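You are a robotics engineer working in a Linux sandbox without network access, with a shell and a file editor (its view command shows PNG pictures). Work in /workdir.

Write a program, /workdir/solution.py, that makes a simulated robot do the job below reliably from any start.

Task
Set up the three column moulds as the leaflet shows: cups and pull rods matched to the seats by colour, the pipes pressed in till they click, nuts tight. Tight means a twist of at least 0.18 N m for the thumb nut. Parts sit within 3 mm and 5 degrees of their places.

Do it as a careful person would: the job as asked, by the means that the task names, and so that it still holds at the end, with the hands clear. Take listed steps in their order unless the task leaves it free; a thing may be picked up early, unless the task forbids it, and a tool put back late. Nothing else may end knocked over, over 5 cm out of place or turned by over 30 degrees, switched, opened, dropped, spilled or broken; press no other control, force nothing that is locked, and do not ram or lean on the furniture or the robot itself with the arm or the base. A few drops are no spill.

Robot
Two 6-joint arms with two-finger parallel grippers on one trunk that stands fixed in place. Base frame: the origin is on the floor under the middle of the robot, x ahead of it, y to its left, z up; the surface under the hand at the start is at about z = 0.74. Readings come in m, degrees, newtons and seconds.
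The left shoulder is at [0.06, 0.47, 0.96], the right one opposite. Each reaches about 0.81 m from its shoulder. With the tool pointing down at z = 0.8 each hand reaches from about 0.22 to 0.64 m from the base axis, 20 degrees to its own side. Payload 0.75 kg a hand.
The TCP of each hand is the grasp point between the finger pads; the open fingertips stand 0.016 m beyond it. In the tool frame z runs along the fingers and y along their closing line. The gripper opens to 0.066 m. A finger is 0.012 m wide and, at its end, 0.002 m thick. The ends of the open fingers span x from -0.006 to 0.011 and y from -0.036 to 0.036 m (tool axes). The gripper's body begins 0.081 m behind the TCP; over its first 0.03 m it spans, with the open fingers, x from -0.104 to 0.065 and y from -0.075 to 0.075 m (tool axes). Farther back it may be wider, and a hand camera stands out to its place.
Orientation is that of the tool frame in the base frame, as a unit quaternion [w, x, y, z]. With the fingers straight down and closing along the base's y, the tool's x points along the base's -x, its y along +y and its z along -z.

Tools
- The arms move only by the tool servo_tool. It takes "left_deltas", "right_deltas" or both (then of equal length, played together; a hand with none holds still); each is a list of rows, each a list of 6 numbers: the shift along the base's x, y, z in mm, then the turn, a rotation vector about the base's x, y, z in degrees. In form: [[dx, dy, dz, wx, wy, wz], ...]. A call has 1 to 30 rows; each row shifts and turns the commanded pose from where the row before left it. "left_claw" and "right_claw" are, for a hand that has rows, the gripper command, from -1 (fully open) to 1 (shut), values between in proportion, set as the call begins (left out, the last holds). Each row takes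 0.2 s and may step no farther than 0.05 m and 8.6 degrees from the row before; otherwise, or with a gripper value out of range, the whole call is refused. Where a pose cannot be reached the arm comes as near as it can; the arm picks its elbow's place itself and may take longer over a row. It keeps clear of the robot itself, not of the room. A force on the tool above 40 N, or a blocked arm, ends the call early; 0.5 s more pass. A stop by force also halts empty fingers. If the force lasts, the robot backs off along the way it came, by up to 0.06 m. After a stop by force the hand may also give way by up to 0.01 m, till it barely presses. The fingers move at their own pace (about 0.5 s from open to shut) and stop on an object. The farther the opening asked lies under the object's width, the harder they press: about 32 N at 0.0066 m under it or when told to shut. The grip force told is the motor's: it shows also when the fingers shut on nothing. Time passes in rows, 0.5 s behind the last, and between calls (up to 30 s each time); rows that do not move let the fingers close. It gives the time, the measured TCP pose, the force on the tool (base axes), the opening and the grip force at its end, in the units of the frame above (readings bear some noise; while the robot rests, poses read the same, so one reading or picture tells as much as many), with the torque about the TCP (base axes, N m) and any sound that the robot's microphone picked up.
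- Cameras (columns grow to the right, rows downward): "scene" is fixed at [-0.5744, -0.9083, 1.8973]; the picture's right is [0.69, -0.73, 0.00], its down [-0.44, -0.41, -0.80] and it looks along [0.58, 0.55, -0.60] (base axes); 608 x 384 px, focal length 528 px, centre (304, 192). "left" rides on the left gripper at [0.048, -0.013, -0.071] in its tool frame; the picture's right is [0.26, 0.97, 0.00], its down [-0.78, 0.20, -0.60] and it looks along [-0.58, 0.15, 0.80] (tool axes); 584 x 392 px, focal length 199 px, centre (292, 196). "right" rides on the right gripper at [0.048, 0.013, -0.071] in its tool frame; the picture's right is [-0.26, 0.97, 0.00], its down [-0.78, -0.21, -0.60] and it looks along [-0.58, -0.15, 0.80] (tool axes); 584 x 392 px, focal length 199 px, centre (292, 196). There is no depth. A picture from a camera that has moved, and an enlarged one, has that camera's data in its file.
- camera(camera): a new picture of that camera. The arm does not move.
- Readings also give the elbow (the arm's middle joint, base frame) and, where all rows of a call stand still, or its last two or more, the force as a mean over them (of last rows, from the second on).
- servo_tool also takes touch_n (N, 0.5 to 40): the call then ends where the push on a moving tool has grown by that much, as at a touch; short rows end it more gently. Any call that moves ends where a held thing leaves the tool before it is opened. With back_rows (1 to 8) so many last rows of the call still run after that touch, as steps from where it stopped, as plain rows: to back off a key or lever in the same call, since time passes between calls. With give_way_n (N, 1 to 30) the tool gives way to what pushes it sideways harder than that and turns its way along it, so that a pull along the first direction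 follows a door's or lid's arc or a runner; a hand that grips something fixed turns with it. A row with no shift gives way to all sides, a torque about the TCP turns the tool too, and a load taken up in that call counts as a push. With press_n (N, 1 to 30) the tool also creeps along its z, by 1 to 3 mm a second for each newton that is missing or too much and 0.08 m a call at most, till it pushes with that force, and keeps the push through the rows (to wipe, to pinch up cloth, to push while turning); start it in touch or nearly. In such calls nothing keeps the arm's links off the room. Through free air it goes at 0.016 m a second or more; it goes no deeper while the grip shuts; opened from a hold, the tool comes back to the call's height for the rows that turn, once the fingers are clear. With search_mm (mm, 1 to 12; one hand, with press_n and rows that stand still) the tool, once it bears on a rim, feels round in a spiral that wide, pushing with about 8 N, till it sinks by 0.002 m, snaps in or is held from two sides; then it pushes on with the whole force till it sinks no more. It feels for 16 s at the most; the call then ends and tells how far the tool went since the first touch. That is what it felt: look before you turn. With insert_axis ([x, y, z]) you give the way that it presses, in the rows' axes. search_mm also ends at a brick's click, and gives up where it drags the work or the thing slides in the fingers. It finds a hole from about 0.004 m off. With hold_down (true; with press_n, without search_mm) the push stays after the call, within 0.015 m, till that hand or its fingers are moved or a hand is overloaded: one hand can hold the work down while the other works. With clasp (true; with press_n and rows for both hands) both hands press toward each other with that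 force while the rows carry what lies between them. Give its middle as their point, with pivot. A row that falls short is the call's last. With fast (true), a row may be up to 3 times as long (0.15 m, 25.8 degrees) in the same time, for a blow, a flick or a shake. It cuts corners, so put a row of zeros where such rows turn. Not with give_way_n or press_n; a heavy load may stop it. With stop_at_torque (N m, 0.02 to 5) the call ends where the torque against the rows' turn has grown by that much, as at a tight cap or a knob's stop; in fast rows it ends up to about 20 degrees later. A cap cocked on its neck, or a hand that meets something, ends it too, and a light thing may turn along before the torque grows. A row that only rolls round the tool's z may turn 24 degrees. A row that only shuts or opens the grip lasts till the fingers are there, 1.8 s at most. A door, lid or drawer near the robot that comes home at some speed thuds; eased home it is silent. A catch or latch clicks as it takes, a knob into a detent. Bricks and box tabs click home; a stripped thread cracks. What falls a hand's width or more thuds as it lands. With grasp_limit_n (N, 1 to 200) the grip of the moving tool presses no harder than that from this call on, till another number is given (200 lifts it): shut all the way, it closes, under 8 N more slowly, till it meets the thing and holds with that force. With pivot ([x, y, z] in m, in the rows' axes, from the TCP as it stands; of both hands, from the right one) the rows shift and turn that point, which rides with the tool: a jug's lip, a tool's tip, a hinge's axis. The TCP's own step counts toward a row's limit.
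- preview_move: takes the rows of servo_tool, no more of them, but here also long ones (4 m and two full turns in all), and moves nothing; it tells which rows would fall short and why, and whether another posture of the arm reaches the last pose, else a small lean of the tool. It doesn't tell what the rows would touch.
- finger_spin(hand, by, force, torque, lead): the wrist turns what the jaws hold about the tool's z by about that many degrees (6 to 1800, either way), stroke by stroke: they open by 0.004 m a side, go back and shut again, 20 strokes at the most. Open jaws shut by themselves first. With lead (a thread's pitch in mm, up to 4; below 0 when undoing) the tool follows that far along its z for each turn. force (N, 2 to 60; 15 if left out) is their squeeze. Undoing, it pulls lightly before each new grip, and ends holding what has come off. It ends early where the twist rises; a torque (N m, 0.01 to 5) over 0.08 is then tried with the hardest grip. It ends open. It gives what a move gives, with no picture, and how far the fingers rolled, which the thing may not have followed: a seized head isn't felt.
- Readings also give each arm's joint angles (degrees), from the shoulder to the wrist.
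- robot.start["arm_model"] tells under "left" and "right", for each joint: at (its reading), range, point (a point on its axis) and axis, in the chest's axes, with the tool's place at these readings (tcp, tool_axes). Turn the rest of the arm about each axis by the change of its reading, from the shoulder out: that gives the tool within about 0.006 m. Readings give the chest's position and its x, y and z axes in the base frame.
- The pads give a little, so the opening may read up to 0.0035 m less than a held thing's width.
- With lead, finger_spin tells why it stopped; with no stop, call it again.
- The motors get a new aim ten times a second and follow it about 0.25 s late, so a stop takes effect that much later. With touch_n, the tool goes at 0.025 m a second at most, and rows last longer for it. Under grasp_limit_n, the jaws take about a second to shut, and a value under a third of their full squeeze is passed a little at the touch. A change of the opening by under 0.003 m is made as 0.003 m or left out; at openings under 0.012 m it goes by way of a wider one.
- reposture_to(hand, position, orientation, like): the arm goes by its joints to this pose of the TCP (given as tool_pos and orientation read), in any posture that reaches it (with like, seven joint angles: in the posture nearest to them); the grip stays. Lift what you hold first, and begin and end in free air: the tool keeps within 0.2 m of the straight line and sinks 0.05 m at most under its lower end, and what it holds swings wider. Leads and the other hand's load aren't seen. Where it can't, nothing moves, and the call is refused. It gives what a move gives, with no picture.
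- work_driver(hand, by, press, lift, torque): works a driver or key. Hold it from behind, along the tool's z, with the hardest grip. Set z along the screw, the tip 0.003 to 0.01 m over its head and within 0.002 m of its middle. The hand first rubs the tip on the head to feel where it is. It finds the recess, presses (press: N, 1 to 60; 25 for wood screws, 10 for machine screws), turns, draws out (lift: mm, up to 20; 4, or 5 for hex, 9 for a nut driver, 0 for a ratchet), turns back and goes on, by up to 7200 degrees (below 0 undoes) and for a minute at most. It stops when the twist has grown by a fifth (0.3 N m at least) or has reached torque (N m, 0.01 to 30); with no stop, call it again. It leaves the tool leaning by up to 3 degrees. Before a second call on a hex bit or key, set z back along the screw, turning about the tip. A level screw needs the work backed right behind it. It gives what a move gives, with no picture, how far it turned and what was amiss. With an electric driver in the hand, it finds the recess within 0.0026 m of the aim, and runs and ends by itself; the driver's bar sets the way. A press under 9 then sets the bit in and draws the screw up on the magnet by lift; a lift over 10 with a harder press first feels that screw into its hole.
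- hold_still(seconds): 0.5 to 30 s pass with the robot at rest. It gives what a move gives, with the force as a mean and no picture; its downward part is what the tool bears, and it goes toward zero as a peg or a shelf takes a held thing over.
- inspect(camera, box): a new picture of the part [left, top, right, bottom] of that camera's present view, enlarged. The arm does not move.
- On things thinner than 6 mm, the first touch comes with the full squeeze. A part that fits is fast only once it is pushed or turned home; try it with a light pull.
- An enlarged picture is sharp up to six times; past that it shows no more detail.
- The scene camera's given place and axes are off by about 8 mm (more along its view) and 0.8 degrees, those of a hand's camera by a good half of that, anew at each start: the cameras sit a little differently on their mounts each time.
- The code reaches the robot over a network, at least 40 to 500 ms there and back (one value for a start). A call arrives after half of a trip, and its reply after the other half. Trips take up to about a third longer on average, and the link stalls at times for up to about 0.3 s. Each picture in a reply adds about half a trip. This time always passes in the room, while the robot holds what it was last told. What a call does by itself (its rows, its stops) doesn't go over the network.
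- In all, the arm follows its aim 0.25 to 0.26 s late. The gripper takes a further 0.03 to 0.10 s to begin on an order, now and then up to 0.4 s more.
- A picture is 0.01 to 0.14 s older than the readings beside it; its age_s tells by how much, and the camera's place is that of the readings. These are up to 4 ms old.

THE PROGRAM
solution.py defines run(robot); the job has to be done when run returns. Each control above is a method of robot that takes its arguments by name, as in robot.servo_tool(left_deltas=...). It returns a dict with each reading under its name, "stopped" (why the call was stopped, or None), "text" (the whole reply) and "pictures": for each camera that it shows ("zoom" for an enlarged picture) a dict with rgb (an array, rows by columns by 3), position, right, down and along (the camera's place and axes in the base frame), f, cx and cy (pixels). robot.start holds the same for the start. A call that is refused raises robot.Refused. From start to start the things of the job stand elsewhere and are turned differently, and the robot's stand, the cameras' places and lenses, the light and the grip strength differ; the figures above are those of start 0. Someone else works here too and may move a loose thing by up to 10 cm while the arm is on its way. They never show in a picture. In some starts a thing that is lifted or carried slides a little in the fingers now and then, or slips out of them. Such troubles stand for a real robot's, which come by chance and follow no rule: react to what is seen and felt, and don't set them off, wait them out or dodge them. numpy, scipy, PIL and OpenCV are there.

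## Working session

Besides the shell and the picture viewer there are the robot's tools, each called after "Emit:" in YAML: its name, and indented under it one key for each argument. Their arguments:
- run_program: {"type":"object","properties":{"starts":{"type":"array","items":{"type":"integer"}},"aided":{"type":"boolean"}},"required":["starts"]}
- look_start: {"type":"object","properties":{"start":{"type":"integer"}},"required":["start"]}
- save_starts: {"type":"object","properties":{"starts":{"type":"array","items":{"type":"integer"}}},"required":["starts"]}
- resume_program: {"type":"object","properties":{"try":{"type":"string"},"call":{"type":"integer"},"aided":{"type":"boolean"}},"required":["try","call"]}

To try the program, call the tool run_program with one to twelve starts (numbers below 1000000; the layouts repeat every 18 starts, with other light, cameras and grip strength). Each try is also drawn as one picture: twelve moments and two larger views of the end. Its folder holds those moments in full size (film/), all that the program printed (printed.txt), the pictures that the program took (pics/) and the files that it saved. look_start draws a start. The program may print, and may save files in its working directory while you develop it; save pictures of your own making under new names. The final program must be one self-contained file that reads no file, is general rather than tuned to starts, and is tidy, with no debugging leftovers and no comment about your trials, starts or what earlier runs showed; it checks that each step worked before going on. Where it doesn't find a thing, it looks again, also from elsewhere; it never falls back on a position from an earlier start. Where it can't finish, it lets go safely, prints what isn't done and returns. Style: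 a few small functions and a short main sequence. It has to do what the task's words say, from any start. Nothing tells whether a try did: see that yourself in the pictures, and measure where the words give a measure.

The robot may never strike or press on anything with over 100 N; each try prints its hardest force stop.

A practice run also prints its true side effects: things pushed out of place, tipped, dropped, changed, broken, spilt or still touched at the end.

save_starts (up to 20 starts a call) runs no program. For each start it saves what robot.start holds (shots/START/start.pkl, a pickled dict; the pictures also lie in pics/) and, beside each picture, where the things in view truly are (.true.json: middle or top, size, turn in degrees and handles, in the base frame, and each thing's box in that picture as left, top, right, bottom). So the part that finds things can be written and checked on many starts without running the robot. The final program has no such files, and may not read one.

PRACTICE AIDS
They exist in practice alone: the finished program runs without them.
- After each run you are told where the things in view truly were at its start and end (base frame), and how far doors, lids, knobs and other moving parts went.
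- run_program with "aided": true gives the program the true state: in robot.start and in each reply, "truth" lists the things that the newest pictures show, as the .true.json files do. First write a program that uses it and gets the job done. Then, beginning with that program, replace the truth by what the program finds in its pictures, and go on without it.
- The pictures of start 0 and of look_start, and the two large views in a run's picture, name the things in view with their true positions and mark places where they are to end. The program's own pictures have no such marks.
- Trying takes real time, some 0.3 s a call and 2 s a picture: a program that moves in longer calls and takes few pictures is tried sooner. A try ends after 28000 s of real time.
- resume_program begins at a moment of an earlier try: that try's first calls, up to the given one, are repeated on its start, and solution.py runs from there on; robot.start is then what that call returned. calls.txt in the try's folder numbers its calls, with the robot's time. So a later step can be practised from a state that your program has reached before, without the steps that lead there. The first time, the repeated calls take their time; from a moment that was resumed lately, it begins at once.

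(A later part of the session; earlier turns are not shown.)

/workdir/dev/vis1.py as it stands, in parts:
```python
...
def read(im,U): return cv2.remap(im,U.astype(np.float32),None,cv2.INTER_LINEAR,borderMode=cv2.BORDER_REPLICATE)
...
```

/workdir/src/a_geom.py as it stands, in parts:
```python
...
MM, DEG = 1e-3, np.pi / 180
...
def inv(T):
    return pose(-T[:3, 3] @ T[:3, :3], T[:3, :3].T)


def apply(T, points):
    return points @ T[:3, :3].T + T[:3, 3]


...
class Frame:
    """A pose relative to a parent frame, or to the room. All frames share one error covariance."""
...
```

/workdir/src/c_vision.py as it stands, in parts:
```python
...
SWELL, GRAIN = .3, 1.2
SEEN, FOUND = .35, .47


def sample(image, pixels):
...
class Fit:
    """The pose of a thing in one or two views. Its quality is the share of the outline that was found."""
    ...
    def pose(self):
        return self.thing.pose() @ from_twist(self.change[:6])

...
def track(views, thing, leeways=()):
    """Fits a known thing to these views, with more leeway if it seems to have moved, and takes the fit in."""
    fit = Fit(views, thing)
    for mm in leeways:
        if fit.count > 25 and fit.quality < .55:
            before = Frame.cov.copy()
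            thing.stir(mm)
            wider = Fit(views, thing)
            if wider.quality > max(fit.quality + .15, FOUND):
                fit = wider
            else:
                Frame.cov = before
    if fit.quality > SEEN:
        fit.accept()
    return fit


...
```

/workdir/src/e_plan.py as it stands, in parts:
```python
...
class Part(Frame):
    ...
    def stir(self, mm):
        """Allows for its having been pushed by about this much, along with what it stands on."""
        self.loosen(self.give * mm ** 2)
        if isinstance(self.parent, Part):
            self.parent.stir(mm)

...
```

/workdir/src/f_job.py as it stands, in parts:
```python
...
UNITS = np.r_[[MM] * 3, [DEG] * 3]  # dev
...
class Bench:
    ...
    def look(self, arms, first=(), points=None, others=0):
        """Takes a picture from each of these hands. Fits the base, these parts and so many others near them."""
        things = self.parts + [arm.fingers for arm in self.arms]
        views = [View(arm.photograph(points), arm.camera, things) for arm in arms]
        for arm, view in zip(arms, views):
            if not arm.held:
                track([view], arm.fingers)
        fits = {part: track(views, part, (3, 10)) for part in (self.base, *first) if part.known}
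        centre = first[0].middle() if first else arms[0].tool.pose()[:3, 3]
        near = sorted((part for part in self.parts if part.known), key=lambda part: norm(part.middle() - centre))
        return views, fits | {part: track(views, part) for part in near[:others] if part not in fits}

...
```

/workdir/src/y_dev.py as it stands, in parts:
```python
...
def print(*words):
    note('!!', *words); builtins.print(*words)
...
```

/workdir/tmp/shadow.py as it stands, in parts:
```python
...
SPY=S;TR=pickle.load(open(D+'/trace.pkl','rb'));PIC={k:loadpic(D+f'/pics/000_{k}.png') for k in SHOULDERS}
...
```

```bash
cd /workdir; cat src/g_job.py src/y_dev.py; cat lg vw build
```

```text
# ---------------------------------------------------------------- the job

def take_to(bench, place, fussy=1):
    """Fetches a part for a place and holds it over there. `fussy` is how much a leaning hand is disliked."""
    arm = bench.fetch(place, fussy)
    bench.bring(arm, [place])
    bench.sight(arm, place, place.over)
    return arm


def put_in(bench, place):
    if not place.part:
        arm = take_to(bench, place)
        if place.over > place.entry:
            bench.line_up(arm, place, place.over + 5 * MM)
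        bench.enter(arm, place)
        bench.release(arm, place)


def press(arm, point):
    """Presses straight down with this point of the tool, harder and harder, till something snaps."""
    start = apply(arm.tool.pose(), point)
    q = arm.q
    for force in (6, 10, 14, 17, 20, 23, 26, 30):
        way = apply(arm.tool.pose(), point) - start
        if "snap" in arm.heard or way[Z] < -6 * MM:
            break
        q = q + arm.joints(shift(*-.7 * way[:2]) @ arm.tool.pose()) - arm.q
        arm.push(q, point, force)
        note("pressed", force, (apply(arm.tool.pose(), point) - start) / MM, arm.heard)
    arm.push(arm.q, point, 0)


def press_rim(bench, pipe):
    """Presses a pipe home with the shut fingertips set across its rim."""
    room, tip = Room(bench.parts, pipe), np.array([3.5, 0, 16]) * MM
    options = [(*room.best_spin(arm, pipe.pose(), pipe.spins(), touch, 0, .04), lean, arm, touch)
               for lean in np.arange(0, 50, 10) * DEG for arm in bench.arms
               for touch in [shift(20.7 * MM, 0, pipe.height) @ turn(Y, np.pi - lean) @ pose(-tip)]]
    _, spin, _, arm, touch = min(options, key=lambda option: option[0] + 8 * option[2] ** 2)
    if spin is not None:
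        bench.travel(arm, pipe.pose() @ turn(Z, spin) @ shift(z=.03) @ touch, 0)
        bench.watch(arm, pipe, apply(pipe.pose(), [0, 0, pipe.height]))
        arm.settle(pipe.pose() @ turn(Z, spin) @ shift(z=6 * MM) @ touch, tip, .7 * MM, 2 * MM, 3 * MM)
        arm.heard = ""
        arm.slide(pipe.pose() @ turn(Z, spin) @ shift(z=-4 * MM) @ touch, 3 * MM, touching=True)
        press(arm, tip)
        pipe.clicked = "snap" in arm.heard
        arm.rise(.04)


def put_pipe(bench, place):
    if not place.part:
        arm = take_to(bench, place, fussy=2)
        bench.enter(arm, place)
        press(arm, apply(inv(arm.tool.pose()) @ arm.held.pose(), [0, 0, arm.held.grip_heights[0]]))
        place.on.part.loosen(spread((1, 1, 0), 0))
        bench.release(arm, place)
    for _ in range(3):
        if not place.part.clicked:
            press_rim(bench, place.part)


def fit_to_pipes(pipes, place):
    """The brace's shift and turn from its place that suit the tops of the pipes as they stand."""
    tops = [apply(inv(place.pose()) @ pipe.pose(), [0, 0, pipe.height]) for pipe in pipes]
    x, y, _ = np.array(sorted(tops, key=lambda top: top[X])).T
    seats = np.array(list(SEAT_X.values())) * MM
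    note("tops", np.c_[x - seats, y].ravel() / MM)
    return shift(((x - seats).min() + (x - seats).max()) / 2, y.mean()) @ turn(Z, (y[2] - y[0]) / np.ptp(seats))


def put_brace(bench, place):
    """The near edges of the holes go down past the pipes' rims first and draw the pipes into line."""
    if place.part:
        return
    arm, near = take_to(bench, place), -np.sign(place.pose()[X, Y])
    fit = fit_to_pipes(bench.pipes, place)

    def rolled(aside, up, deg):
        return place.over + up * MM, fit @ shift(0, near * aside * MM) @ turn(X, -near * deg * DEG)

    for _ in range(7):
        bench.hover(arm, place, *rolled(2.5, 8, 8))
        fit = fit_to_pipes(bench.pipes, place)
        bench.line_up(arm, place, *rolled(2.5, 8, 8))
        for way in ((2.5, -2, 8), (-1, -5, 8), (0, -9, 0), (0, -12, 0)):
            arm.slide(place.aim(arm, *rolled(*way)), 2 * MM, touching=True)
            note("rolling", way, place.height(arm.held) / MM - place.over / MM)
        for pipe in bench.pipes:
            pipe.parent.loosen(spread((1, 1, 0), .2))
        if place.height(arm.held) < place.over - 5 * MM:
            bench.enter(arm, place)
            return bench.release(arm, place)
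    raise Trouble("the brace does not go over the pipes")


def plan_strokes(bench, nut, place):
    """The arm, the grip, the last spin and the length of the best strokes for turning a nut."""
    room, spins, options = Room(bench.parts, nut), np.arange(24) * 15 * DEG, []
    for arm in bench.arms:
        for lean, grip in nut.grips():
            if 0 <= lean < 50 * DEG:
                costs = np.array([room.best_spin(arm, place.pose(), [spin], grip, nut.gape(), .02)[0] for spin in spins])
                options += [(np.roll(costs, -i)[:n + 1].max() + 4 * (lean / (30 * DEG)) ** 2 - 1.3 * np.log2(n),
                             arm, grip, spins[i], spins[n]) for i in range(24) for n in (3, 6, 9, 12)]
    cost, *plan = min(options, key=lambda option: option[0])
    note("strokes", cost, plan[0].side, tilt(plan[1] @ turn(Y, np.pi)) / DEG, plan[3] / DEG)
    if cost == np.inf:
        raise Trouble("no arm can turn the nut")
    return plan


def tighten(bench, nut, place):
    """Runs a nut down stroke by stroke, and feels for its seat in small steps over the last part of the way."""
    arm, grip, last, length = plan_strokes(bench, nut, place)
    twists, steps, unseen = [], round(length / (7.5 * DEG)), 0

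    def at(spin, sink=0):
        return place.pose() @ shift(z=place.height(nut) - sink) @ turn(Z, spin) @ grip

    def start():
        most = last + length + 6 * DEG
        return most - (most - heading(inv(place.pose()) @ nut.pose())) % (45 * DEG)

    def measure():
        nut.loosen(spread((.2, .2, .5), (.2, .2, 6)))
        bench.base.stir(.7)
        fit = bench.watch(arm, nut, nut.middle())
        note("nut at", to_twist(inv(place.pose()) @ nut.pose()) / UNITS)
        if fit.quality < SEEN:
            nut.place = place.part = None
            nut.lose()
            raise Trouble("a nut is not on its stud")

    nut.loosen(spread((0, 0, .3), (0, 0, 8)))
    bench.approach(arm, nut, lambda: at(start()))
    for stroke in range(round(16 * 2 * np.pi / length)):
        arm.settle(at(start()), PAD, 1.5 * MM, 2 * MM, 3 * MM)
        spins = np.linspace(start(), last, steps + 1)[1:]
        sinks = (start() - spins) / (2 * np.pi) * PITCH * MM
        free = int((place.height(nut) - sinks > NEAR_SEAT).sum())
        for k, some in enumerate(filter(len, [spins[:free], *spins[free:, None]])):
            arm.follow([arm.joints(at(spin, MM)) for spin in some], 0, wait=3 * (k == 0), gently=False, touching=True)
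            twists.append(arm.twist())
            note("turned", stroke, k, place.height(nut) / MM, twists[-1], arm.opening / MM, to_twist(inv(at(some[-1])) @ arm.tool.pose()) / UNITS)
            if len(some) == 1 and np.median(twists + [-.1, 0]) - twists[-1] > TIGHT:
                nut.fix = nut.fix @ turn(Z, some[-1] - start())
                arm.push(arm.q, PAD, 0)
                arm.grip(nut.gape())
                arm.rise(.04)
                measure()
                note("tight at", place.height(nut) / MM)
                if place.height(nut) > 1.5 * MM:
                    raise Trouble("a nut sticks above its seat")
                return
        nut.fix = nut.fix @ turn(Z, last - start()) @ shift(z=-sinks[-1] * (place.height(nut) > 0))
        arm.follow([arm.joints(at(spin)) for spin in np.linspace(last, start(), steps + 1)[1:]], nut.gape(), wait=3)
        unseen += length
        if unseen > 260 * DEG:
            unseen = 0
            measure()
    raise Trouble("a nut does not tighten")


NEAR_SEAT, TIGHT = 1.15 * MM, .32


def put_nut(bench, place):
    put_in(bench, place)
    tighten(bench, place.part, place)


def leaflet(bench):
    """The leaflet's steps in their order, each with the place that it fills."""
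    def seat(x, z):
        return shift(x * MM, ROW_Y * MM, z * MM)

    def far_first(parts):
        """The seats' colours, from the farthest from these parts to the nearest."""
        y = np.mean([part.middle()[Y] for part in parts])
        return sorted(SEAT_X, key=lambda colour: -abs(cups[colour].pose()[Y, 3] - y))

    base = Place(None, np.eye(4))
    base.part, pipe_top = bench.base, SEAT_FLOOR + PIPE_STOP + PIPE_LENGTH
    cups = {colour: Place(base, seat(x, SEAT_FLOOR), [bench.cups[colour]], RING_TOP - SEAT_FLOOR) for colour, x in SEAT_X.items()}
    pipes = {colour: Place(cups[colour], shift(z=PIPE_STOP * MM), bench.pipes, CUP_HEIGHT - PIPE_STOP, slack=1.5, play=1)
             for colour in far_first(bench.pipes)}
    brace = Place(base, seat(0, SHOULDER), [bench.brace], STUD_TOP - SHOULDER, over=pipe_top - SHOULDER, play=.3)
    nuts = [Place(base, seat(x, SHOULDER + BRACE_THICK), bench.nuts, STUD_TOP - SHOULDER - BRACE_THICK, slack=6, play=.3)
            for x in POST_X]
    rods = [Place(pipes[colour], np.eye(4), [bench.rods[colour]], PIPE_LENGTH) for colour in far_first(bench.rods.values())]
    collars = [Place(pipes[colour], shift(z=(PIPE_LENGTH - SPIGOT) * MM), bench.collars, SPIGOT,
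                     over=ROD_LENGTH - PIPE_LENGTH + SPIGOT) for colour in far_first(bench.collars)]
    stages = ((put_in, cups.values()), (put_pipe, pipes.values()), (put_brace, [brace]), (put_nut, nuts),
              (put_in, rods), (put_in, collars))
    return [(step, place) for step, places in stages for place in places]


def find_parts(bench, _):
    bench.search()
    if not bench.base.known:
        raise Trouble("the base is not in sight")


def insist(bench, step, place):
    """Does a step and tells whether it worked. After trouble it frees the hands, looks for what is lost and goes again."""
    for effort in range(9):
        try:
            if effort:
                bench.recover(effort)
            step(bench, place)
            return True
        except (Trouble, bench.arms[0].robot.Refused, np.linalg.LinAlgError) as trouble:
            print("Trouble:", trouble)
    return False


def withdraw(bench, _):
    for arm in list(bench.away):
        if arm.held:
            bench.empty(arm)
        bench.park(arm)


def report(bench, finished):
    """Looks the stand over from both sides and prints what is not done."""
    fits = bench.look(bench.arms, points=np.r_[bench.base.points(), bench.base.points() + [0, 0, .1]], others=len(bench.parts))[1]
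    missing = [part.name for part in bench.parts[1:] if not part.place or fits[part].count > 40 and fits[part].quality < .2]
    unheard = sum(not pipe.clicked for pipe in bench.pipes if pipe.place)
    if missing:
        print("Not in place:", ", ".join(missing))
    if unheard:
        print("Pipes that were not heard to click:", unheard)
    print("The three moulds are set up." if finished and not missing and not unheard else "The job is not finished.")


def run(robot):
    bench = Bench(robot)
    finished = insist(bench, find_parts, None) and all(insist(bench, step, place) for step, place in leaflet(bench))
    insist(bench, withdraw, None)
    report(bench, finished)
# ---- development only
import pickle, time, os, sys, builtins, traceback
np.set_printoptions(suppress=True, linewidth=200, precision=1)
LOG = SPY = None
def note(*words):
    global LOG
    LOG = LOG or open('log.txt', 'w')
    builtins.print(*[round(float(w), 2) if isinstance(w, float) else w for w in words], file=LOG, flush=True)
    if words[0] in ('released', 'lined up', 'down', 'in hand') and SPY and SPY.truth:
        held = [a.held for a in SPY.bench.arms if a.held] or [sys._getframe(1).f_locals['part']]
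        tell(held[0])
    if words[0] in ('nut at', 'tight at') and SPY.truth: tell(sys._getframe(1).f_locals['nut'], SPY.bench.base)
def print(*words):
    note('!!', *words); builtins.print(*words)
class Spy:
    def __init__(s, robot):
        s.r, s.start, s.Refused, s.n, s.truth = robot, robot.start, robot.Refused, 0, robot.start.get('truth')
        s.f = open('calls.pkl', 'wb'); s.bench = None; s.t = 0
    def __getattr__(s, name):
        def call(**k):
            r = getattr(s.r, name)(**k); s.n += 1; s.truth = r.get('truth', s.truth); s.t = r.get('t', s.t)
            side = k.get('hand') or ('left' if 'left_deltas' in k else 'right')
            arm = s.bench and s.bench.arms[side == 'right']
            pickle.dump(dict(n=s.n, name=name, k=k, r={a: b for a, b in r.items() if a not in ('pictures',)}, cmd=arm and arm.command, side=side), s.f); s.f.flush()
            if name not in ('camera', 'inspect'):
                extra = {a: b for a, b in r.items() if not a.startswith(('left_', 'right_', 'chest')) and b and a not in ('t', 'text', 'pictures', 'truth') and 'joints allow' not in a}
                opts = {a: (len(b) if a.endswith('deltas') else round(b, 2) if isinstance(b, float) else b) for a, b in k.items()}
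                note('   #%d t%.0f' % (s.n, r['t']), name if name != 'servo_tool' else '', opts, np.array(r[side + '_tool_pos']) * 1000, 'miss', '[%s]' % ' '.join('%.2f' % v for v in (inverse(side, read_pose(r, side)) - arm.goal) / DEG) if arm and hasattr(arm, 'goal') else '', 'F', r.get(side + '_mean force', r[side + '_force']), 'o', '%.1f' % (r[side + '_opening'] * 1000), extra or '')
            return r
        return call
def true_pose(t):
    return pose(t['centre']) @ turn(Z, t['yaw'] * DEG) @ turn(X, np.pi / 2 * (t['tilt'] > 80)) @ shift(z=-t['size'][2] / 2)
def truth_of(part):
    L = [t for t in SPY.truth or [] if part.kind in t['name'].split()[-1] and (part.colour not in SEAT_X or part.colour in t['name'])]
    return min(L, key=lambda t: norm(t['centre'] - part.middle())) if L else None
def tell(*parts):
    for p in parts:
        t = truth_of(p); tb = truth_of(SPY.bench.base)
        rel = (np.array(t['centre']) - tb['centre'] - p.middle() + SPY.bench.base.middle()) * 1000 if t and tb else ''
        note('     ~', p.name, 'tilt %.1f' % (tilt(p.pose()) / DEG), *(('true', np.array(t['centre']) * 1000, t['yaw'], t['tilt'], 'err', rel) if t else ()))
_follow = Arm.follow
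def follow(self, path, *a, **k):
    if len(path): self.goal = path[-1]
    return _follow(self, path, *a, **k)
Arm.follow = follow
_look = Bench.look
def look(self, arms, *a, **k):
    SPY.bench = self
    views, fits = _look(self, arms, *a, **k)
    F = [f for f in fits.values() if f.quality]
    note('   look #%d' % SPY.n, *[arm.side for arm in arms], ' '.join('%s:%.2f/%s(%.1f)' % (f.thing.kind[:3], f.quality, '+'.join(str(o.count) for o in f.outlines), norm(f.change[:3]) / MM) for f in F))
    for i, view in enumerate(views):
        im, n = np.ascontiguousarray(view.rgb.astype(np.uint8)[..., ::-1]), SPY.n + i + 1 - len(views)
        for f in F:
            for o in f.outlines:
                for u in o.pixels if o.view is view else []: cv2.circle(im, tuple(int(x * 16) for x in u), 8, (255, 0, 255) if f.quality > .35 else (0, 255, 255), -1, cv2.LINE_AA, 4)
        cv2.putText(im, '%d' % n, (5, 385), 0, .6, (0, 255, 255), 2); cv2.imwrite('v%04d.jpg' % n, im)
    return views, fits
Bench.look = look
_insist = insist
def insist(bench, step, *a):
    note('== %s %s call %d t %.0f cpu %.0f' % (step.__name__, a[0] and a[0].parts[0].name, SPY.n, SPY.t, time.process_time()))
    return _insist(bench, step, *a)
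_run = run
def run(robot):
    global SPY
    SPY = Spy(robot)
    pickle.dump({**robot.start, 'pictures': {k: {a: b for a, b in p.items() if a != 'rgb'} for k, p in robot.start['pictures'].items()}}, open('start.pkl', 'wb'))
    try: _run(SPY)
    except Exception: print(traceback.format_exc()[-900:])
    import resource; note('== end call %d t %.0f cpu %.0f mem %.0f' % (SPY.n, SPY.t, time.process_time(), resource.getrusage(0).ru_maxrss / 1000))
#!/bin/bash
grep -vE '^(t:|left_|right_|chest)' runs/$1/log.txt | sed -E "s/\{'left_deltas': /L/;s/\{'right_deltas': /R/;s/'(left|right)_claw'/c/;s/ miss \[[^]]*\]/${MISS:+&}/;s/  +/ /g;s/\[ /[/g" | cut -c1-${W:-200}
#!/usr/bin/env python3
import sys,cv2,numpy as np,glob
run=sys.argv[1]; ims=[]
for n in sys.argv[2:]:
    p=f'runs/{run}/v{int(n):04d}.jpg' if n.isdigit() else glob.glob(f'runs/{run}/{n}')[0]
    ims.append(cv2.resize(cv2.imread(p),(584,392)))
c=2 if len(ims) in (2,4) else min(3,len(ims))
while len(ims)%c: ims.append(ims[0]*0)
cv2.imwrite('tmp/a.png',np.vstack([np.hstack(ims[i:i+c]) for i in range(0,len(ims),c)]))
#!/bin/bash
# ./build [files]: concatenates the sources into solution.py
cd /workdir/src; { echo 'import os; os.environ["OMP_NUM_THREADS"]=os.environ["OPENBLAS_NUM_THREADS"]="1"'; cat [a-x]_*.py "$@"; } > ../solution.py; python3 -m py_compile ../solution.py
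```

```bash
cd /workdir; grep -n -B12 -A6 "160" tmp/sh_022_start1/log.txt | cut -c1-220 | head -70; ls tmp/sh_022_start1 | sed -n 20,60p | tr '\n' ' '; cat tmp/shadow.py | head -70
```

```text
v0049.jpg v0050.jpg v0052.jpg v0053.jpg v0061.jpg v0062.jpg v0067.jpg v0069.jpg v0076.jpg v0077.jpg v0078.jpg v0080.jpg v0081.jpg v0091.jpg v0092.jpg v0097.jpg v0099.jpg v0101.jpg v0106.jpg v0107.jpg v0108.jpg v0113.jpg v0114.jpg v0117.jpg v0119.jpg v0121.jpg v0129.jpg v0134.jpg v0136.jpg v0138.jpg v0140.jpg v0146.jpg v0147.jpg v0148.jpg v0150.jpg v0151.jpg v0168.jpg v0169.jpg v0171.jpg v0172.jpg v0184.jpg # runs the present estimator on the pictures and readings of a run-022 trace
import sys,os,json,pickle,time
run_=sys.argv[1];D=f'/workdir/runs/{run_}';os.makedirs('/workdir/tmp/sh_'+run_,exist_ok=True);os.chdir('/workdir/tmp/sh_'+run_);exec(open('/workdir/solution.py').read())
from PIL import Image
def loadpic(p):
    d=json.load(open(p[:-4]+'.json')); d={k:np.array(v) if isinstance(v,list) else v for k,v in d.items()}; d['rgb']=np.array(Image.open(p).convert('RGB')); return d
class R: Refused=Exception;start=pickle.load(open(f'/workdir/shots/{run_.split("start")[1]}/start.pkl','rb'))
class S: n=0;truth=None;bench=None
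SPY=S;TR=pickle.load(open(D+'/trace.pkl','rb'));PIC={k:loadpic(D+f'/pics/000_{k}.png') for k in SHOULDERS}
def photo(self,points=None):
    p=PIC[self.side];self.sense(camera_pose(p)@inv(self.camera.nominal),self.opening);return p
Arm.photograph=photo
b=Bench(R);F=Frame.frames;A={a.side:a for a in b.arms}
def de(x): return F[x[1]] if isinstance(x,tuple) and x[0]=='F' else A[x[1]] if isinstance(x,tuple) and x[0]=='A' else [de(y) for y in x] if isinstance(x,list) else x
for e in TR:
    op=e['op'];SPY.n=e.get('n',SPY.n)
    if op=='note':
        SPY.truth=e['truth'];w=e['w']
        if w[0] in('lined up','released') or w[0]=='nut at':
            cands=[de(h) for h in e['held']] or [p for p in b.parts if p.known and p.name==(w[1] if w[0]=='released' else 'nut')]
            arm=min(b.arms,key=lambda a:a.tool.pose()[2,3]);p=min(cands,key=lambda p:norm(p.middle()-arm.tool.pose()[:3,3]))
            t,tb=truth_of(p),truth_of(b.base)
            if t and tb:
                old=e['poses'];i=b.parts.index(p);mid=lambda T,q:apply(T,[0,0,q.height/2])
                tr=np.array(t['centre'])-tb['centre']
                builtins.print(SPY.n,w[0],p.name,'new',(p.middle()-b.base.middle()-tr)/MM,'%.1f'%(tilt(p.pose())/DEG),'old',(mid(old[i],p)-mid(old[0],b.base)-tr)/MM,'%.1f'%(tilt(old[i])/DEG),'true tilt',t['tilt'],LAST)
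        continue
    if op=='fix':
        if isinstance(F[e['i']],Part): F[e['i']].fix=F[e['i']].fix@e['T']
        continue
    if 'known' in e and e['n']:
        for f,k in zip(F,e['known']):
            if isinstance(f,Part):f.known=bool(k)
        for s,h in e['held'].items():A[s].held=de(h)
    s,a=de(e['self']),de(list(e['a']))
    oct_=lambda p:turn(Z,-22.5*DEG*(p.kind=='nut'))
    if op=='sense':
        if e['n']:s.sense(*a)
    elif op=='loosen':
        if isinstance(s,Part) and s is not b.base:s.loosen(*a,**e['k'])
    elif op=='put':
        par,T,cov=a
        if par and not isinstance(par,Part): s.hang(par,T@oct_(s),about(inv(T@oct_(s))@pose(PAD),spread((1,.2,1),(.8,2,.8))),.1);s.place=None
        else: s.put(par,T,cov)
    elif op=='attach':
        par=a[0];T=inv(par.pose())@s.pose() if par else s.pose();s.hang(par,T,spread(1,1),1.5)
    elif op=='stand':
        T=s.pose();T=shift(*T[:3,3])@turn(Z,heading(T));T=inv(s.parent.pose())@T if s.parent else T
        s.hang(s.parent,shift(*T[:3,3])@turn(Z,heading(T)),spread((.2,.2,.05),.03),4);s.place=s.parent
    elif op=='spot':
        if e['found']:
            spot(VIEW,s,a[0],.4)
            if not s.known: builtins.print('not found',s.name);s.lay(e['T']);s.known=True
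    elif e['n']:
        for side,path in e['pics']:PIC[side]=loadpic(path)
        arm,first=a[0],a[1] if len(a)>1 else []
        if op=='watch': f=b.watch(arm,first[-1],np.array(a[2])[-1]) if first[-1].known else None;LAST=f and '%.2f/%s swell %s'%(f.quality,[o.count for o in f.outlines],getattr(f,'swell',0))
        elif len(first)>3: VIEW=b.look([arm],others=20)[0][0]
        else: b.look([arm],first,others=7)
builtins.print('cpu',time.process_time())
```

```bash
cd /workdir; grep -nE "#1[3-7][0-9]" tmp/sh_022_start1/log.txt | cut -c1-220 | head -30; python3 - <<'E'
import cv2,numpy as np
ims=[cv2.resize(cv2.imread(f'tmp/sh_022_start1/v{n:04d}.jpg'),(584,392)) for n in (146,147,148,150,151,168)]
cv2.imwrite('tmp/a.png',np.vstack([np.hstack(ims[:3]),np.hstack(ims[3:])]))
E
```

```text
52:   look #134 right bas:0.80/431(0.3) rod:0.78/123(0.5) cup:0.63/83(0.7) bra:0.89/282(0.1) cup:0.83/76(0.5) rod:0.73/75(0.6) cup:0.67/60(0.1)
53:   look #136 right bas:0.72/461(0.3) nut:0.76/45(0.5) nut:0.06/40(0.0) cup:0.72/54(0.3) cup:0.69/53(0.0) cup:0.70/52(0.2) rod:0.69/84(0.3) col:0.76/63(0.5) rod:0.78/92(0.1) col:0.71/93(0.1) bra:0.93/269(0.1) rod:0.66/
55:   look #138 right bas:0.75/216(0.2) pip:0.95/78(6.8) nut:0.90/57(0.7) cup:0.79/44(0.6) cup:0.84/33(0.1)
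56:   look #140 right bas:0.65/204(0.1) pip:0.91/93(0.4) nut:0.93/53(0.1)
57:   look #146 right bas:0.62/119(0.2) pip:0.54/96(2.2) nut:0.93/59(0.1)
58:   look #148 right left bas:0.55/348+534(0.3) cup:0.38/63+118(0.1) cup:0.46/109+131(0.4) cup:0.85/106(0.2) pip:0.63/319+76(16.5)
59:   look #151 right left bas:0.68/245+418(0.3) cup:0.71/86(0.1) cup:0.56/74+146(0.2) cup:0.89/102(0.2) pip:0.63/334+70(0.4)
60:   look #169 right left bas:0.68/233+480(0.3) cup:0.63/95(1.5) cup:0.54/79+164(0.2) cup:0.86/115(0.1) pip:0.78/326+82(2.8)
61:   look #172 right left bas:0.63/265+485(0.8) cup:0.56/17+95(0.1) cup:0.69/165(0.1) cup:0.86/100(0.1) pip:0.30/330+196(0.8)
```

View /workdir/tmp/a.png

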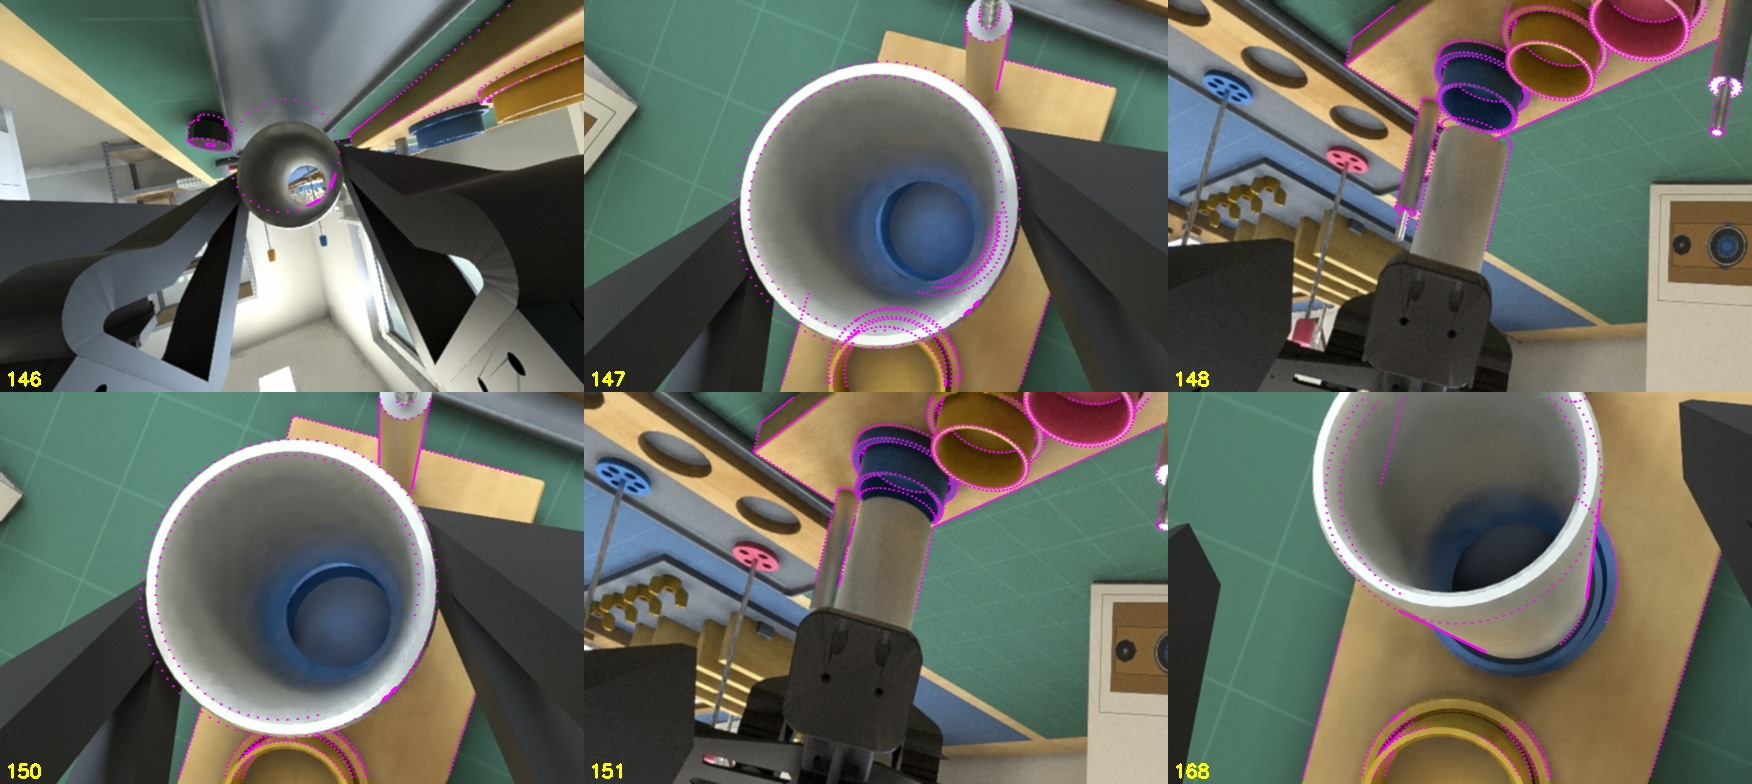

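```bash
cd /workdir; python3 - <<'E'
import re
s=open('src/c_vision.py').read()
s=s.replace("""        if fit.count > 25 and fit.quality < .55:
            before = Frame.cov.copy()
            thing.stir(mm)
            wider = Fit(views, thing)
            if wider.quality > max(fit.quality + .15, FOUND):""","""        if fit.count > 25 and fit.quality < enough:
            before = Frame.cov.copy()
            thing.stir(mm)
            wider = Fit(views, thing)
            if wider.quality > max(fit.quality + .12, FOUND):""").replace("for mm in leeways:","for mm, enough in leeways:")
open('src/c_vision.py','w').write(s)
s=open('src/f_job.py').read()
s=s.replace("track(views, part, (3, 10))","track(views, part, LEEWAYS)")
open('src/f_job.py','w').write(s)
s=open('src/c_vision.py').read()
s=s.replace("SEEN, FOUND = .35, .47\n","SEEN, FOUND = .35, .47\nLEEWAYS = ((3, .72), (10, .55))\n")
open('src/c_vision.py','w').write(s)
E
./build y_dev.py; (time python3 tmp/shadow.py 022_start1 > tmp/s1.txt 2>&1) 2>&1 | grep real & (python3 tmp/shadow.py 022_start3 > tmp/s3.txt 2>&1); wait; cut -c1-170 tmp/s1.txt | head -40;  cut -c1-170 tmp/s3.txt | head -40
```

```text
real	0m51.625s
31 lined up pink cup new [-0.7 -0.  -0.7] 0.4 old [-1.  -0.1 -0.8] 0.4 true tilt 0 0.62/[443, 136] swell [-0.2 -0.1]
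37 released pink cup new [-0.8 -0.   0. ] 0.4 old [-1.  -0.1 -0. ] 0.4 true tilt 0 0.77/[410, 187] swell [-0.2 -0. ]
58 lined up yellow cup new [-1.1  0.3 -0.6] 0.7 old [-0.8  0.5 -1. ] 0.1 true tilt 1 0.56/[435, 109] swell [-0.1 -0.2]
64 released yellow cup new [-0.7  0.7  0.1] 0.3 old [-0.6  0.6  0. ] 0.3 true tilt 0 0.67/[465, 171] swell [-0.1 -0.1]
88 lined up blue cup new [-0.6 -0.9  0. ] 0.2 old [-0.4 -1.1 -0.1] 0.2 true tilt 0 0.66/[431, 183] swell [-0.2 -0. ]
94 released blue cup new [0.  0.6 0. ] 0.2 old [ 0.2  0.6 -0. ] 0.1 true tilt 0 0.73/[430, 181] swell [-0.2 -0.1]
116 released pipe new [-0.2  0.  -0.1] 0.2 old [-0.3 -0.7 -0.5] 0.4 true tilt 0 0.66/[210, 193] swell [-0.1  0.1]
160 lined up pipe new [-5.6  4.5 -0.6] 7.5 old [-0.9 -1.8 -3. ] 0.4 true tilt 1 0.63/[333, 70] swell [-0.  0.]
171 released pipe new [-0.7  0.9 -7.3] 10.1 old [-3.3  5.2 -8.5] 1.9 true tilt 10 0.81/[320, 82] swell [0.  0.2]
cpu 50.665749111
31 lined up pink cup new [-0.4  1.6 -0.7] 1.3 old [-0.3  1.6 -0.8] 0.2 true tilt 1 0.59/[449, 139] swell [-0.2 -0.2]
37 released pink cup new [-0.3  0.1 -0. ] 0.3 old [-0.1  0.1  0. ] 0.3 true tilt 0 0.75/[442, 191] swell [-0.1 -0.1]
63 lined up yellow cup new [-1.5  0.4 -1. ] 0.1 old [-1.4  0.3 -1. ] 0.1 true tilt 0 0.58/[482, 206] swell [-0.1 -0.2]
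69 released yellow cup new [-0.2 -0.   0. ] 0.1 old [-0.1 -0.   0.1] 0.1 true tilt 0 0.63/[489, 193] swell [ 0.  -0.1]
90 lined up blue cup new [0.3 0.1 0.6] 0.2 old [ 0.3 -0.1  0.5] 0.1 true tilt 0 0.64/[446, 179] swell [-0.2 -0.2]
96 released blue cup new [-0.   0.5 -0. ] 0.2 old [-0.1  0.4 -0. ] 0.1 true tilt 0 0.75/[438, 176] swell [-0.2 -0.2]
120 released pipe new [-0.4 -0.2  0.2] 0.2 old [-0.3 -0.3 -0.3] 0.5 true tilt 0 0.62/[201, 179] swell [-0.1  0.1]
146 lined up pipe new [-0.8  0.3 -0.2] 0.4 old [-0.8  0.3 -0.2] 0.3 true tilt 0 0.75/[263, 150] swell [-0.1  0.1]
160 released pipe new [-0.3  0.5 -0.8] 0.0 old [-0.3  0.5 -0.7] 0.0 true tilt 0 0.81/[278, 191] swell [-0.1  0.1]
184 released pipe new [-0.6 -0.1  0.1] 0.1 old [-0.5  0.2 -0.4] 0.1 true tilt 0 0.68/[261, 192] swell [0.3 0.1]
208 lined up pipe new [-0.8  0.7 -0.5] 0.3 old [-0.9  0.7 -0.4] 0.3 true tilt 0 0.70/[233, 128] swell [ 0.1 -0.1]
222 released pipe new [ 0.  -0.3 -0.6] 0.1 old [ 0.  -0.3 -0.4] 0.1 true tilt 0 0.79/[231, 159] swell [-0.1  0.1]
243 lined up pipe new [ 0.   0.3 -1.2] 1.6 old [-0.8 -1.2 -1.1] 0.3 true tilt 1 0.79/[173, 164] swell [-0.4  0.1]
256 released pipe new [ 0.1  0.4 -0.7] 0.4 old [ 0.1  0.1 -0.8] 0.3 true tilt 0 0.77/[206, 189] swell [-0.5  0.1]
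278 lined up brace new [-1.7  0.6 -1. ] 7.8 old [-1.7  0.5 -1.1] 7.7 true tilt 8 0.77/[424, 670] swell [-0.2 -0.3]
287 lined up brace new [-1.1  0.2 -0.7] 0.2 old [-1.  -0.  -0.8] 0.2 true tilt 0 0.70/[266, 507] swell [-0.1 -0.3]
292 lined up brace new [-1.1  0.5 -0.7] 0.3 old [-1.   0.4 -0.9] 0.1 true tilt 0 0.70/[266, 514] swell [-0.1 -0.3]
299 released brace new [-0.1 -0.4 -0.3] 0.1 old [-0.1 -0.6 -0.4] 0.2 true tilt 0 0.74/[136, 431] swell [-0.  -0.3]
323 lined up nut new [-1.7 -2.1 -0.3] 0.1 old [-1.8 -2.1 -0.2] 0.1 true tilt 1 0.75/[174, 95] swell [0.1 0.1]
334 lined up nut new [-1.4 -1.4  0.1] 1.2 old [-2.  -1.2  0.3] 1.2 true tilt 0 0.75/[175, 90] swell [0.1 0.1]
340 released nut new [ 1.5 -0.2 -0.3] 0.5 old [-1.2 -0.5  0.3] 0.5 true tilt 0 0.43/[250, 134] swell [-0.   0.1]
363 lined up nut new [ 0.7 -0.4 -0.4] 0.5 old [ 0.7 -0.5 -0.2] 0.5 true tilt 0 0.80/[235, 36] swell [0.1 0.1]
369 released nut new [ 0.1  0.1 -0.2] 0.3 old [-0.1 -0.1  0.1] 0.3 true tilt 0 0.87/[255, 65] swell [0.1 0.1]
383 nut at nut new [-0.2  0.3 -0.3] 0.1 old [-0.3  0.  -0. ] 0.1 true tilt 0 0.87/[225, 50] swell [0.1 0.1]
391 nut at nut new [-0.  -0.7  0.1] 0.0 old [ 0.  -1.   0.4] 0.1 true tilt 0 0.90/[217, 47] swell [0.2 0. ]
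399 nut at nut new [-1.   0.1 -0.3] 0.1 old [-1.  -0.3  0. ] 0.1 true tilt 0 0.89/[224, 43] swell [0.2 0.1]
407 nut at nut new [-0.8 -1.  -0.6] 0.1 old [-1.  -1.6 -0.4] 0.1 true tilt 0 0.87/[224, 41] swell [0.1 0.1]
416 nut at nut new [-0.4 -0.   0. ] 0.1 old [-0.7 -0.7  0.3] 0.2 true tilt 0 0.90/[225, 34] swell [0.2 0.1]
428 nut at nut new [-0.5  0.  -0.4] 0.1 old [-0.8 -0.8 -0. ] 0.2 true tilt 0 0.88/[224, 35] swell [0.2 0.1]
439 nut at nut new [-0.5 -0.1  0.2] 0.2 old [-1.  -1.   0.5] 0.3 true tilt 0 0.89/[225, 36] swell [0.2 0.1]
451 nut at nut new [-0.1  0.1 -0.2] 0.1 old [-0.4 -0.8  0.2] 0.3 true tilt 0 0.87/[224, 38] swell [0.1 0.1]
461 nut at nut new [ 0.2  0.2 -0.6] 0.1 old [-0.1 -0.8 -0.2] 0.3 true tilt 0 0.86/[207, 40] swell [0.1 0. ]
470 nut at nut new [-1.4  0.2  0.1] 0.1 old [-1.8 -0.9  0.5] 0.3 true tilt 0 0.86/[224, 41] swell [0.2 0.1]
479 nut at nut new [-0.3  0.3 -0.3] 0.1 old [-0.6 -1.   0.1] 0.4 true tilt 0 0.87/[224, 41] swell [0.2 0.1]
488 nut at nut new [-0.6  0.4 -0.6] 0.1 old [-0.9 -1.1 -0.3] 0.5 true tilt 0 0.88/[205, 44] swell [0.1 0.1]
498 nut at nut new [-0.5  0.2 -0.1] 0.1 old [-1.1 -1.3  0.4] 0.4 true tilt 0 0.84/[226, 39] swell [0.2 0. ]
507 nut at nut new [-1.4  0.3 -0.4] 0.1 old [-1.9 -1.2  0.1] 0.5 true tilt 0 0.87/[223, 40] swell [0.1 0.1]
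522 nut at nut new [-0.3  0.2  0.1] 0.1 old [-0.9 -1.2  0.7] 0.5 true tilt 0 0.86/[224, 45] swell [0.2 0.1]
546 nut at nut new [-0.8  0.2 -0.3] 0.1 old [-1.2 -1.2  0.3] 0.5 true tilt 0 0.85/[204, 43] swell [0.1 0. ]
cpu 66.779738133
```

```bash
cd /workdir; sed -e "s/^builtins.print('cpu'.*//" tmp/shadow.py > tmp/shadow2.py; python3 - <<'E'
s=open('/workdir/tmp/shadow2.py').read()
s=s.replace("for e in TR:\n","for e in TR:\n    if 140<=SPY.n<=151 and A['right'].held: h=A['right'].held; builtins.print('  ',SPY.n,e['op'],apply(inv(A['right'].tool.pose())@h.pose(),np.array([[0,0,.108],[0,0,0]])).ravel()/MM, np.sqrt(np.diag(Frame.cov[h.slot,h.slot]))/UNITS)\n    if SPY.n>152: break\n")
open('/workdir/tmp/shadow2.py','w').write(s)
E
python3 tmp/shadow2.py 022_start1 2>&1 | grep -v sense | tail -25 | cut -c1-200
```

```text
31 lined up pink cup new [-0.7 -0.  -0.7] 0.4 old [-1.  -0.1 -0.8] 0.4 true tilt 0 0.62/[443, 136] swell [-0.2 -0.1]
37 released pink cup new [-0.8 -0.   0. ] 0.4 old [-1.  -0.1 -0. ] 0.4 true tilt 0 0.77/[410, 187] swell [-0.2 -0. ]
58 lined up yellow cup new [-1.1  0.3 -0.6] 0.7 old [-0.8  0.5 -1. ] 0.1 true tilt 1 0.56/[435, 109] swell [-0.1 -0.2]
64 released yellow cup new [-0.7  0.7  0.1] 0.3 old [-0.6  0.6  0. ] 0.3 true tilt 0 0.67/[465, 171] swell [-0.1 -0.1]
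88 lined up blue cup new [-0.6 -0.9  0. ] 0.2 old [-0.4 -1.1 -0.1] 0.2 true tilt 0 0.66/[431, 183] swell [-0.2 -0. ]
94 released blue cup new [0.  0.6 0. ] 0.2 old [ 0.2  0.6 -0. ] 0.1 true tilt 0 0.73/[430, 181] swell [-0.2 -0.1]
116 released pipe new [-0.2  0.  -0.1] 0.2 old [-0.3 -0.7 -0.5] 0.4 true tilt 0 0.66/[210, 193] swell [-0.1  0.1]
   145 loosen [  3.    0.    9.  -60.5   0.   96.4] [0.2 0.4 0.1 0.2 0.1 0.1]
   146 look [  3.   -0.    9.  -60.5   0.   96.4] [1.6 5.1 2.  2.5 0.8 0.8]
   146 note [  7.1  -1.1  14.3 -60.3   0.6  98.6] [0.6 0.6 0.9 0.3 0.3 2.5]
   148 loosen [  7.1  -1.1  14.3 -60.3   0.6  98.6] [0.6 0.6 0.9 0.3 0.3 2.5]
   148 watch [  7.1  -1.1  14.3 -60.3   0.6  98.6] [2.  5.8 1.3 3.  1.  2.7]
   151 loosen [  0.5  -0.3   8.7 -72.4  -0.6  88.4] [0.5 0.5 0.4 0.2 0.3 3.6]
   151 watch [  0.5  -0.3   8.7 -72.4  -0.6  88.4] [0.8 2.  0.5 1.  0.4 3.7]
```

```bash
cd /workdir; python3 - <<'E'
import cv2,numpy as np
ims=[cv2.resize(cv2.imread(f'tmp/sh_022_start1/v{n:04d}.jpg'),(876,588)) for n in (150,151)]
cv2.imwrite('tmp/a.png',np.hstack(ims))
E
grep -E "#1[45][0-9]" tmp/sh_022_start1/log.txt | cut -c1-200
```

```text
   look #140 right bas:0.65/205(0.1) pip:0.91/93(0.4) nut:0.93/53(0.1)
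   look #146 right bas:0.65/118(0.1) pip:0.55/98(2.4) nut:0.95/57(0.1)
   look #148 right left bas:0.55/370+534(0.3) cup:0.39/71+117(0.2) cup:0.46/109+131(0.4) cup:0.85/106(0.2) pip:0.66/319+76(16.0)
   look #151 right left bas:0.68/247+418(0.3) cup:0.71/86(0.1) cup:0.57/74+146(0.2) cup:0.89/102(0.2) pip:0.63/333+70(0.3)
```

View /workdir/tmp/a.png

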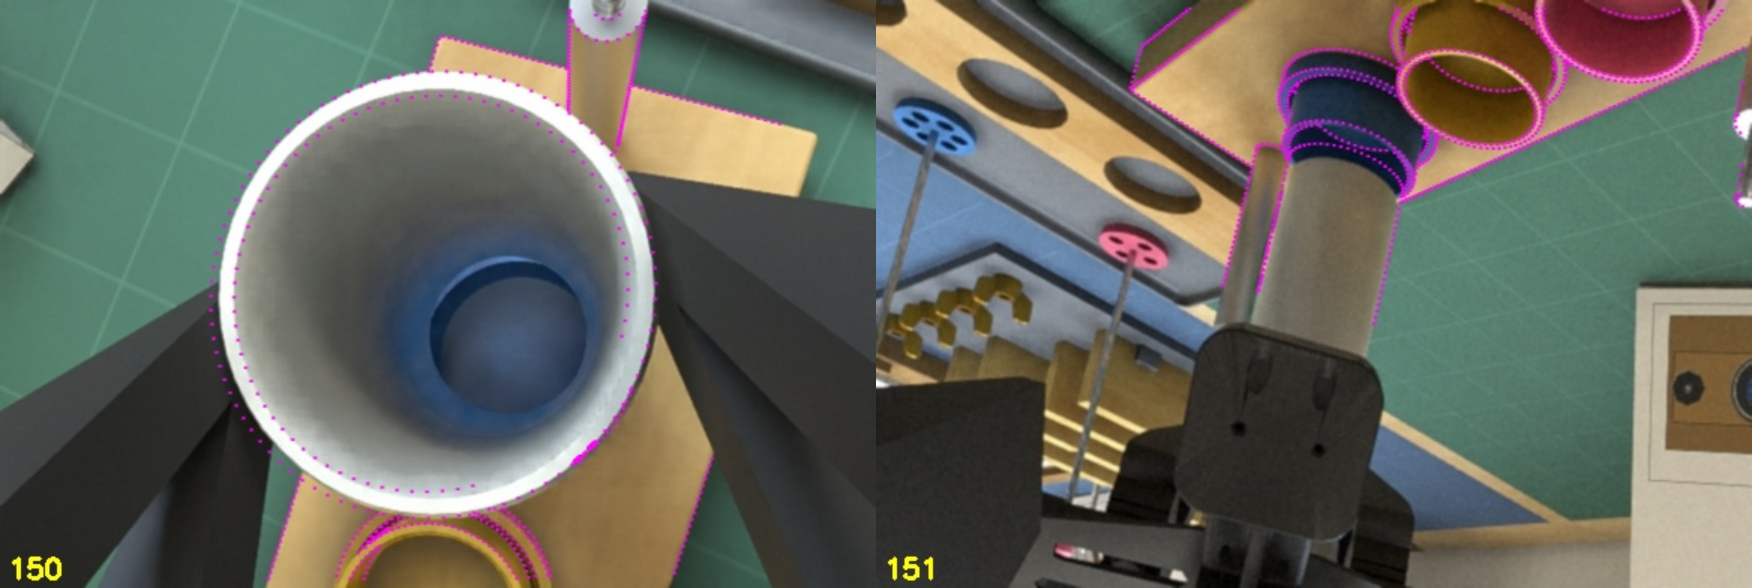

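```bash
cd /workdir; sed -e "s/^builtins.print('cpu'.*//" tmp/shadow.py > tmp/shadow2.py; python3 - <<'E'
s=open('/workdir/tmp/shadow2.py').read()
s=s.replace("for e in TR:\n","""_track=track
def track(views,thing,leeways=()):
    if SPY.n in(148,151) and thing is A['right'].held:
        for mm in (0,1,2,3,5,10):
            before=Frame.cov.copy();thing.stir(mm);out=[];t0=time.time()
            for k in range(8):
                f=Fit(views,thing);T=inv(A['right'].tool.pose())@f.pose();out.append('%.2f/%.0f'%(f.quality,np.degrees(np.arctan2(T[0,2],-T[2,2]))))
            Frame.cov=before;builtins.print(SPY.n,mm,*out,'%.2f'%((time.time()-t0)/8))
    return _track(views,thing,leeways)
for e in TR:
    if SPY.n>152: break
""")
open('/workdir/tmp/shadow2.py','w').write(s)
E
python3 tmp/shadow2.py 022_start1 2>&1 | tail -12 | cut -c1-200
```

```text
148 0 0.28/37 0.30/38 0.29/38 0.28/38 0.29/39 0.29/38 0.29/38 0.28/38 0.11
148 1 0.28/40 0.31/40 0.29/38 0.30/39 0.28/37 0.29/38 0.28/38 0.30/47 0.12
148 2 0.63/32 0.63/32 0.65/42 0.63/43 0.63/32 0.65/42 0.65/43 0.63/32 0.12
148 3 0.63/43 0.65/42 0.64/43 0.65/42 0.64/43 0.65/42 0.63/43 0.65/42 0.13
148 5 0.65/42 0.65/43 0.64/43 0.64/43 0.65/42 0.65/42 0.65/43 0.65/42 0.15
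148 10 0.65/43 0.51/41 0.65/42 0.63/43 0.65/42 0.65/43 0.52/41 0.63/43 0.17
151 0 0.62/42 0.63/42 0.62/42 0.62/42 0.62/42 0.62/42 0.62/42 0.62/42 0.10
151 1 0.62/42 0.62/42 0.63/42 0.62/42 0.62/42 0.62/42 0.62/42 0.62/42 0.11
151 2 0.62/42 0.51/38 0.63/42 0.52/43 0.62/42 0.50/39 0.62/43 0.62/42 0.12
151 3 0.48/40 0.49/40 0.50/38 0.51/38 0.62/42 0.48/40 0.63/42 0.60/35 0.11
151 5 0.50/38 0.62/42 0.63/42 0.49/40 0.48/40 0.61/35 0.63/42 0.61/35 0.10
151 10 0.49/39 0.50/39 0.45/41 0.64/42 0.59/35 0.60/35 0.59/35 0.48/41 0.14
```

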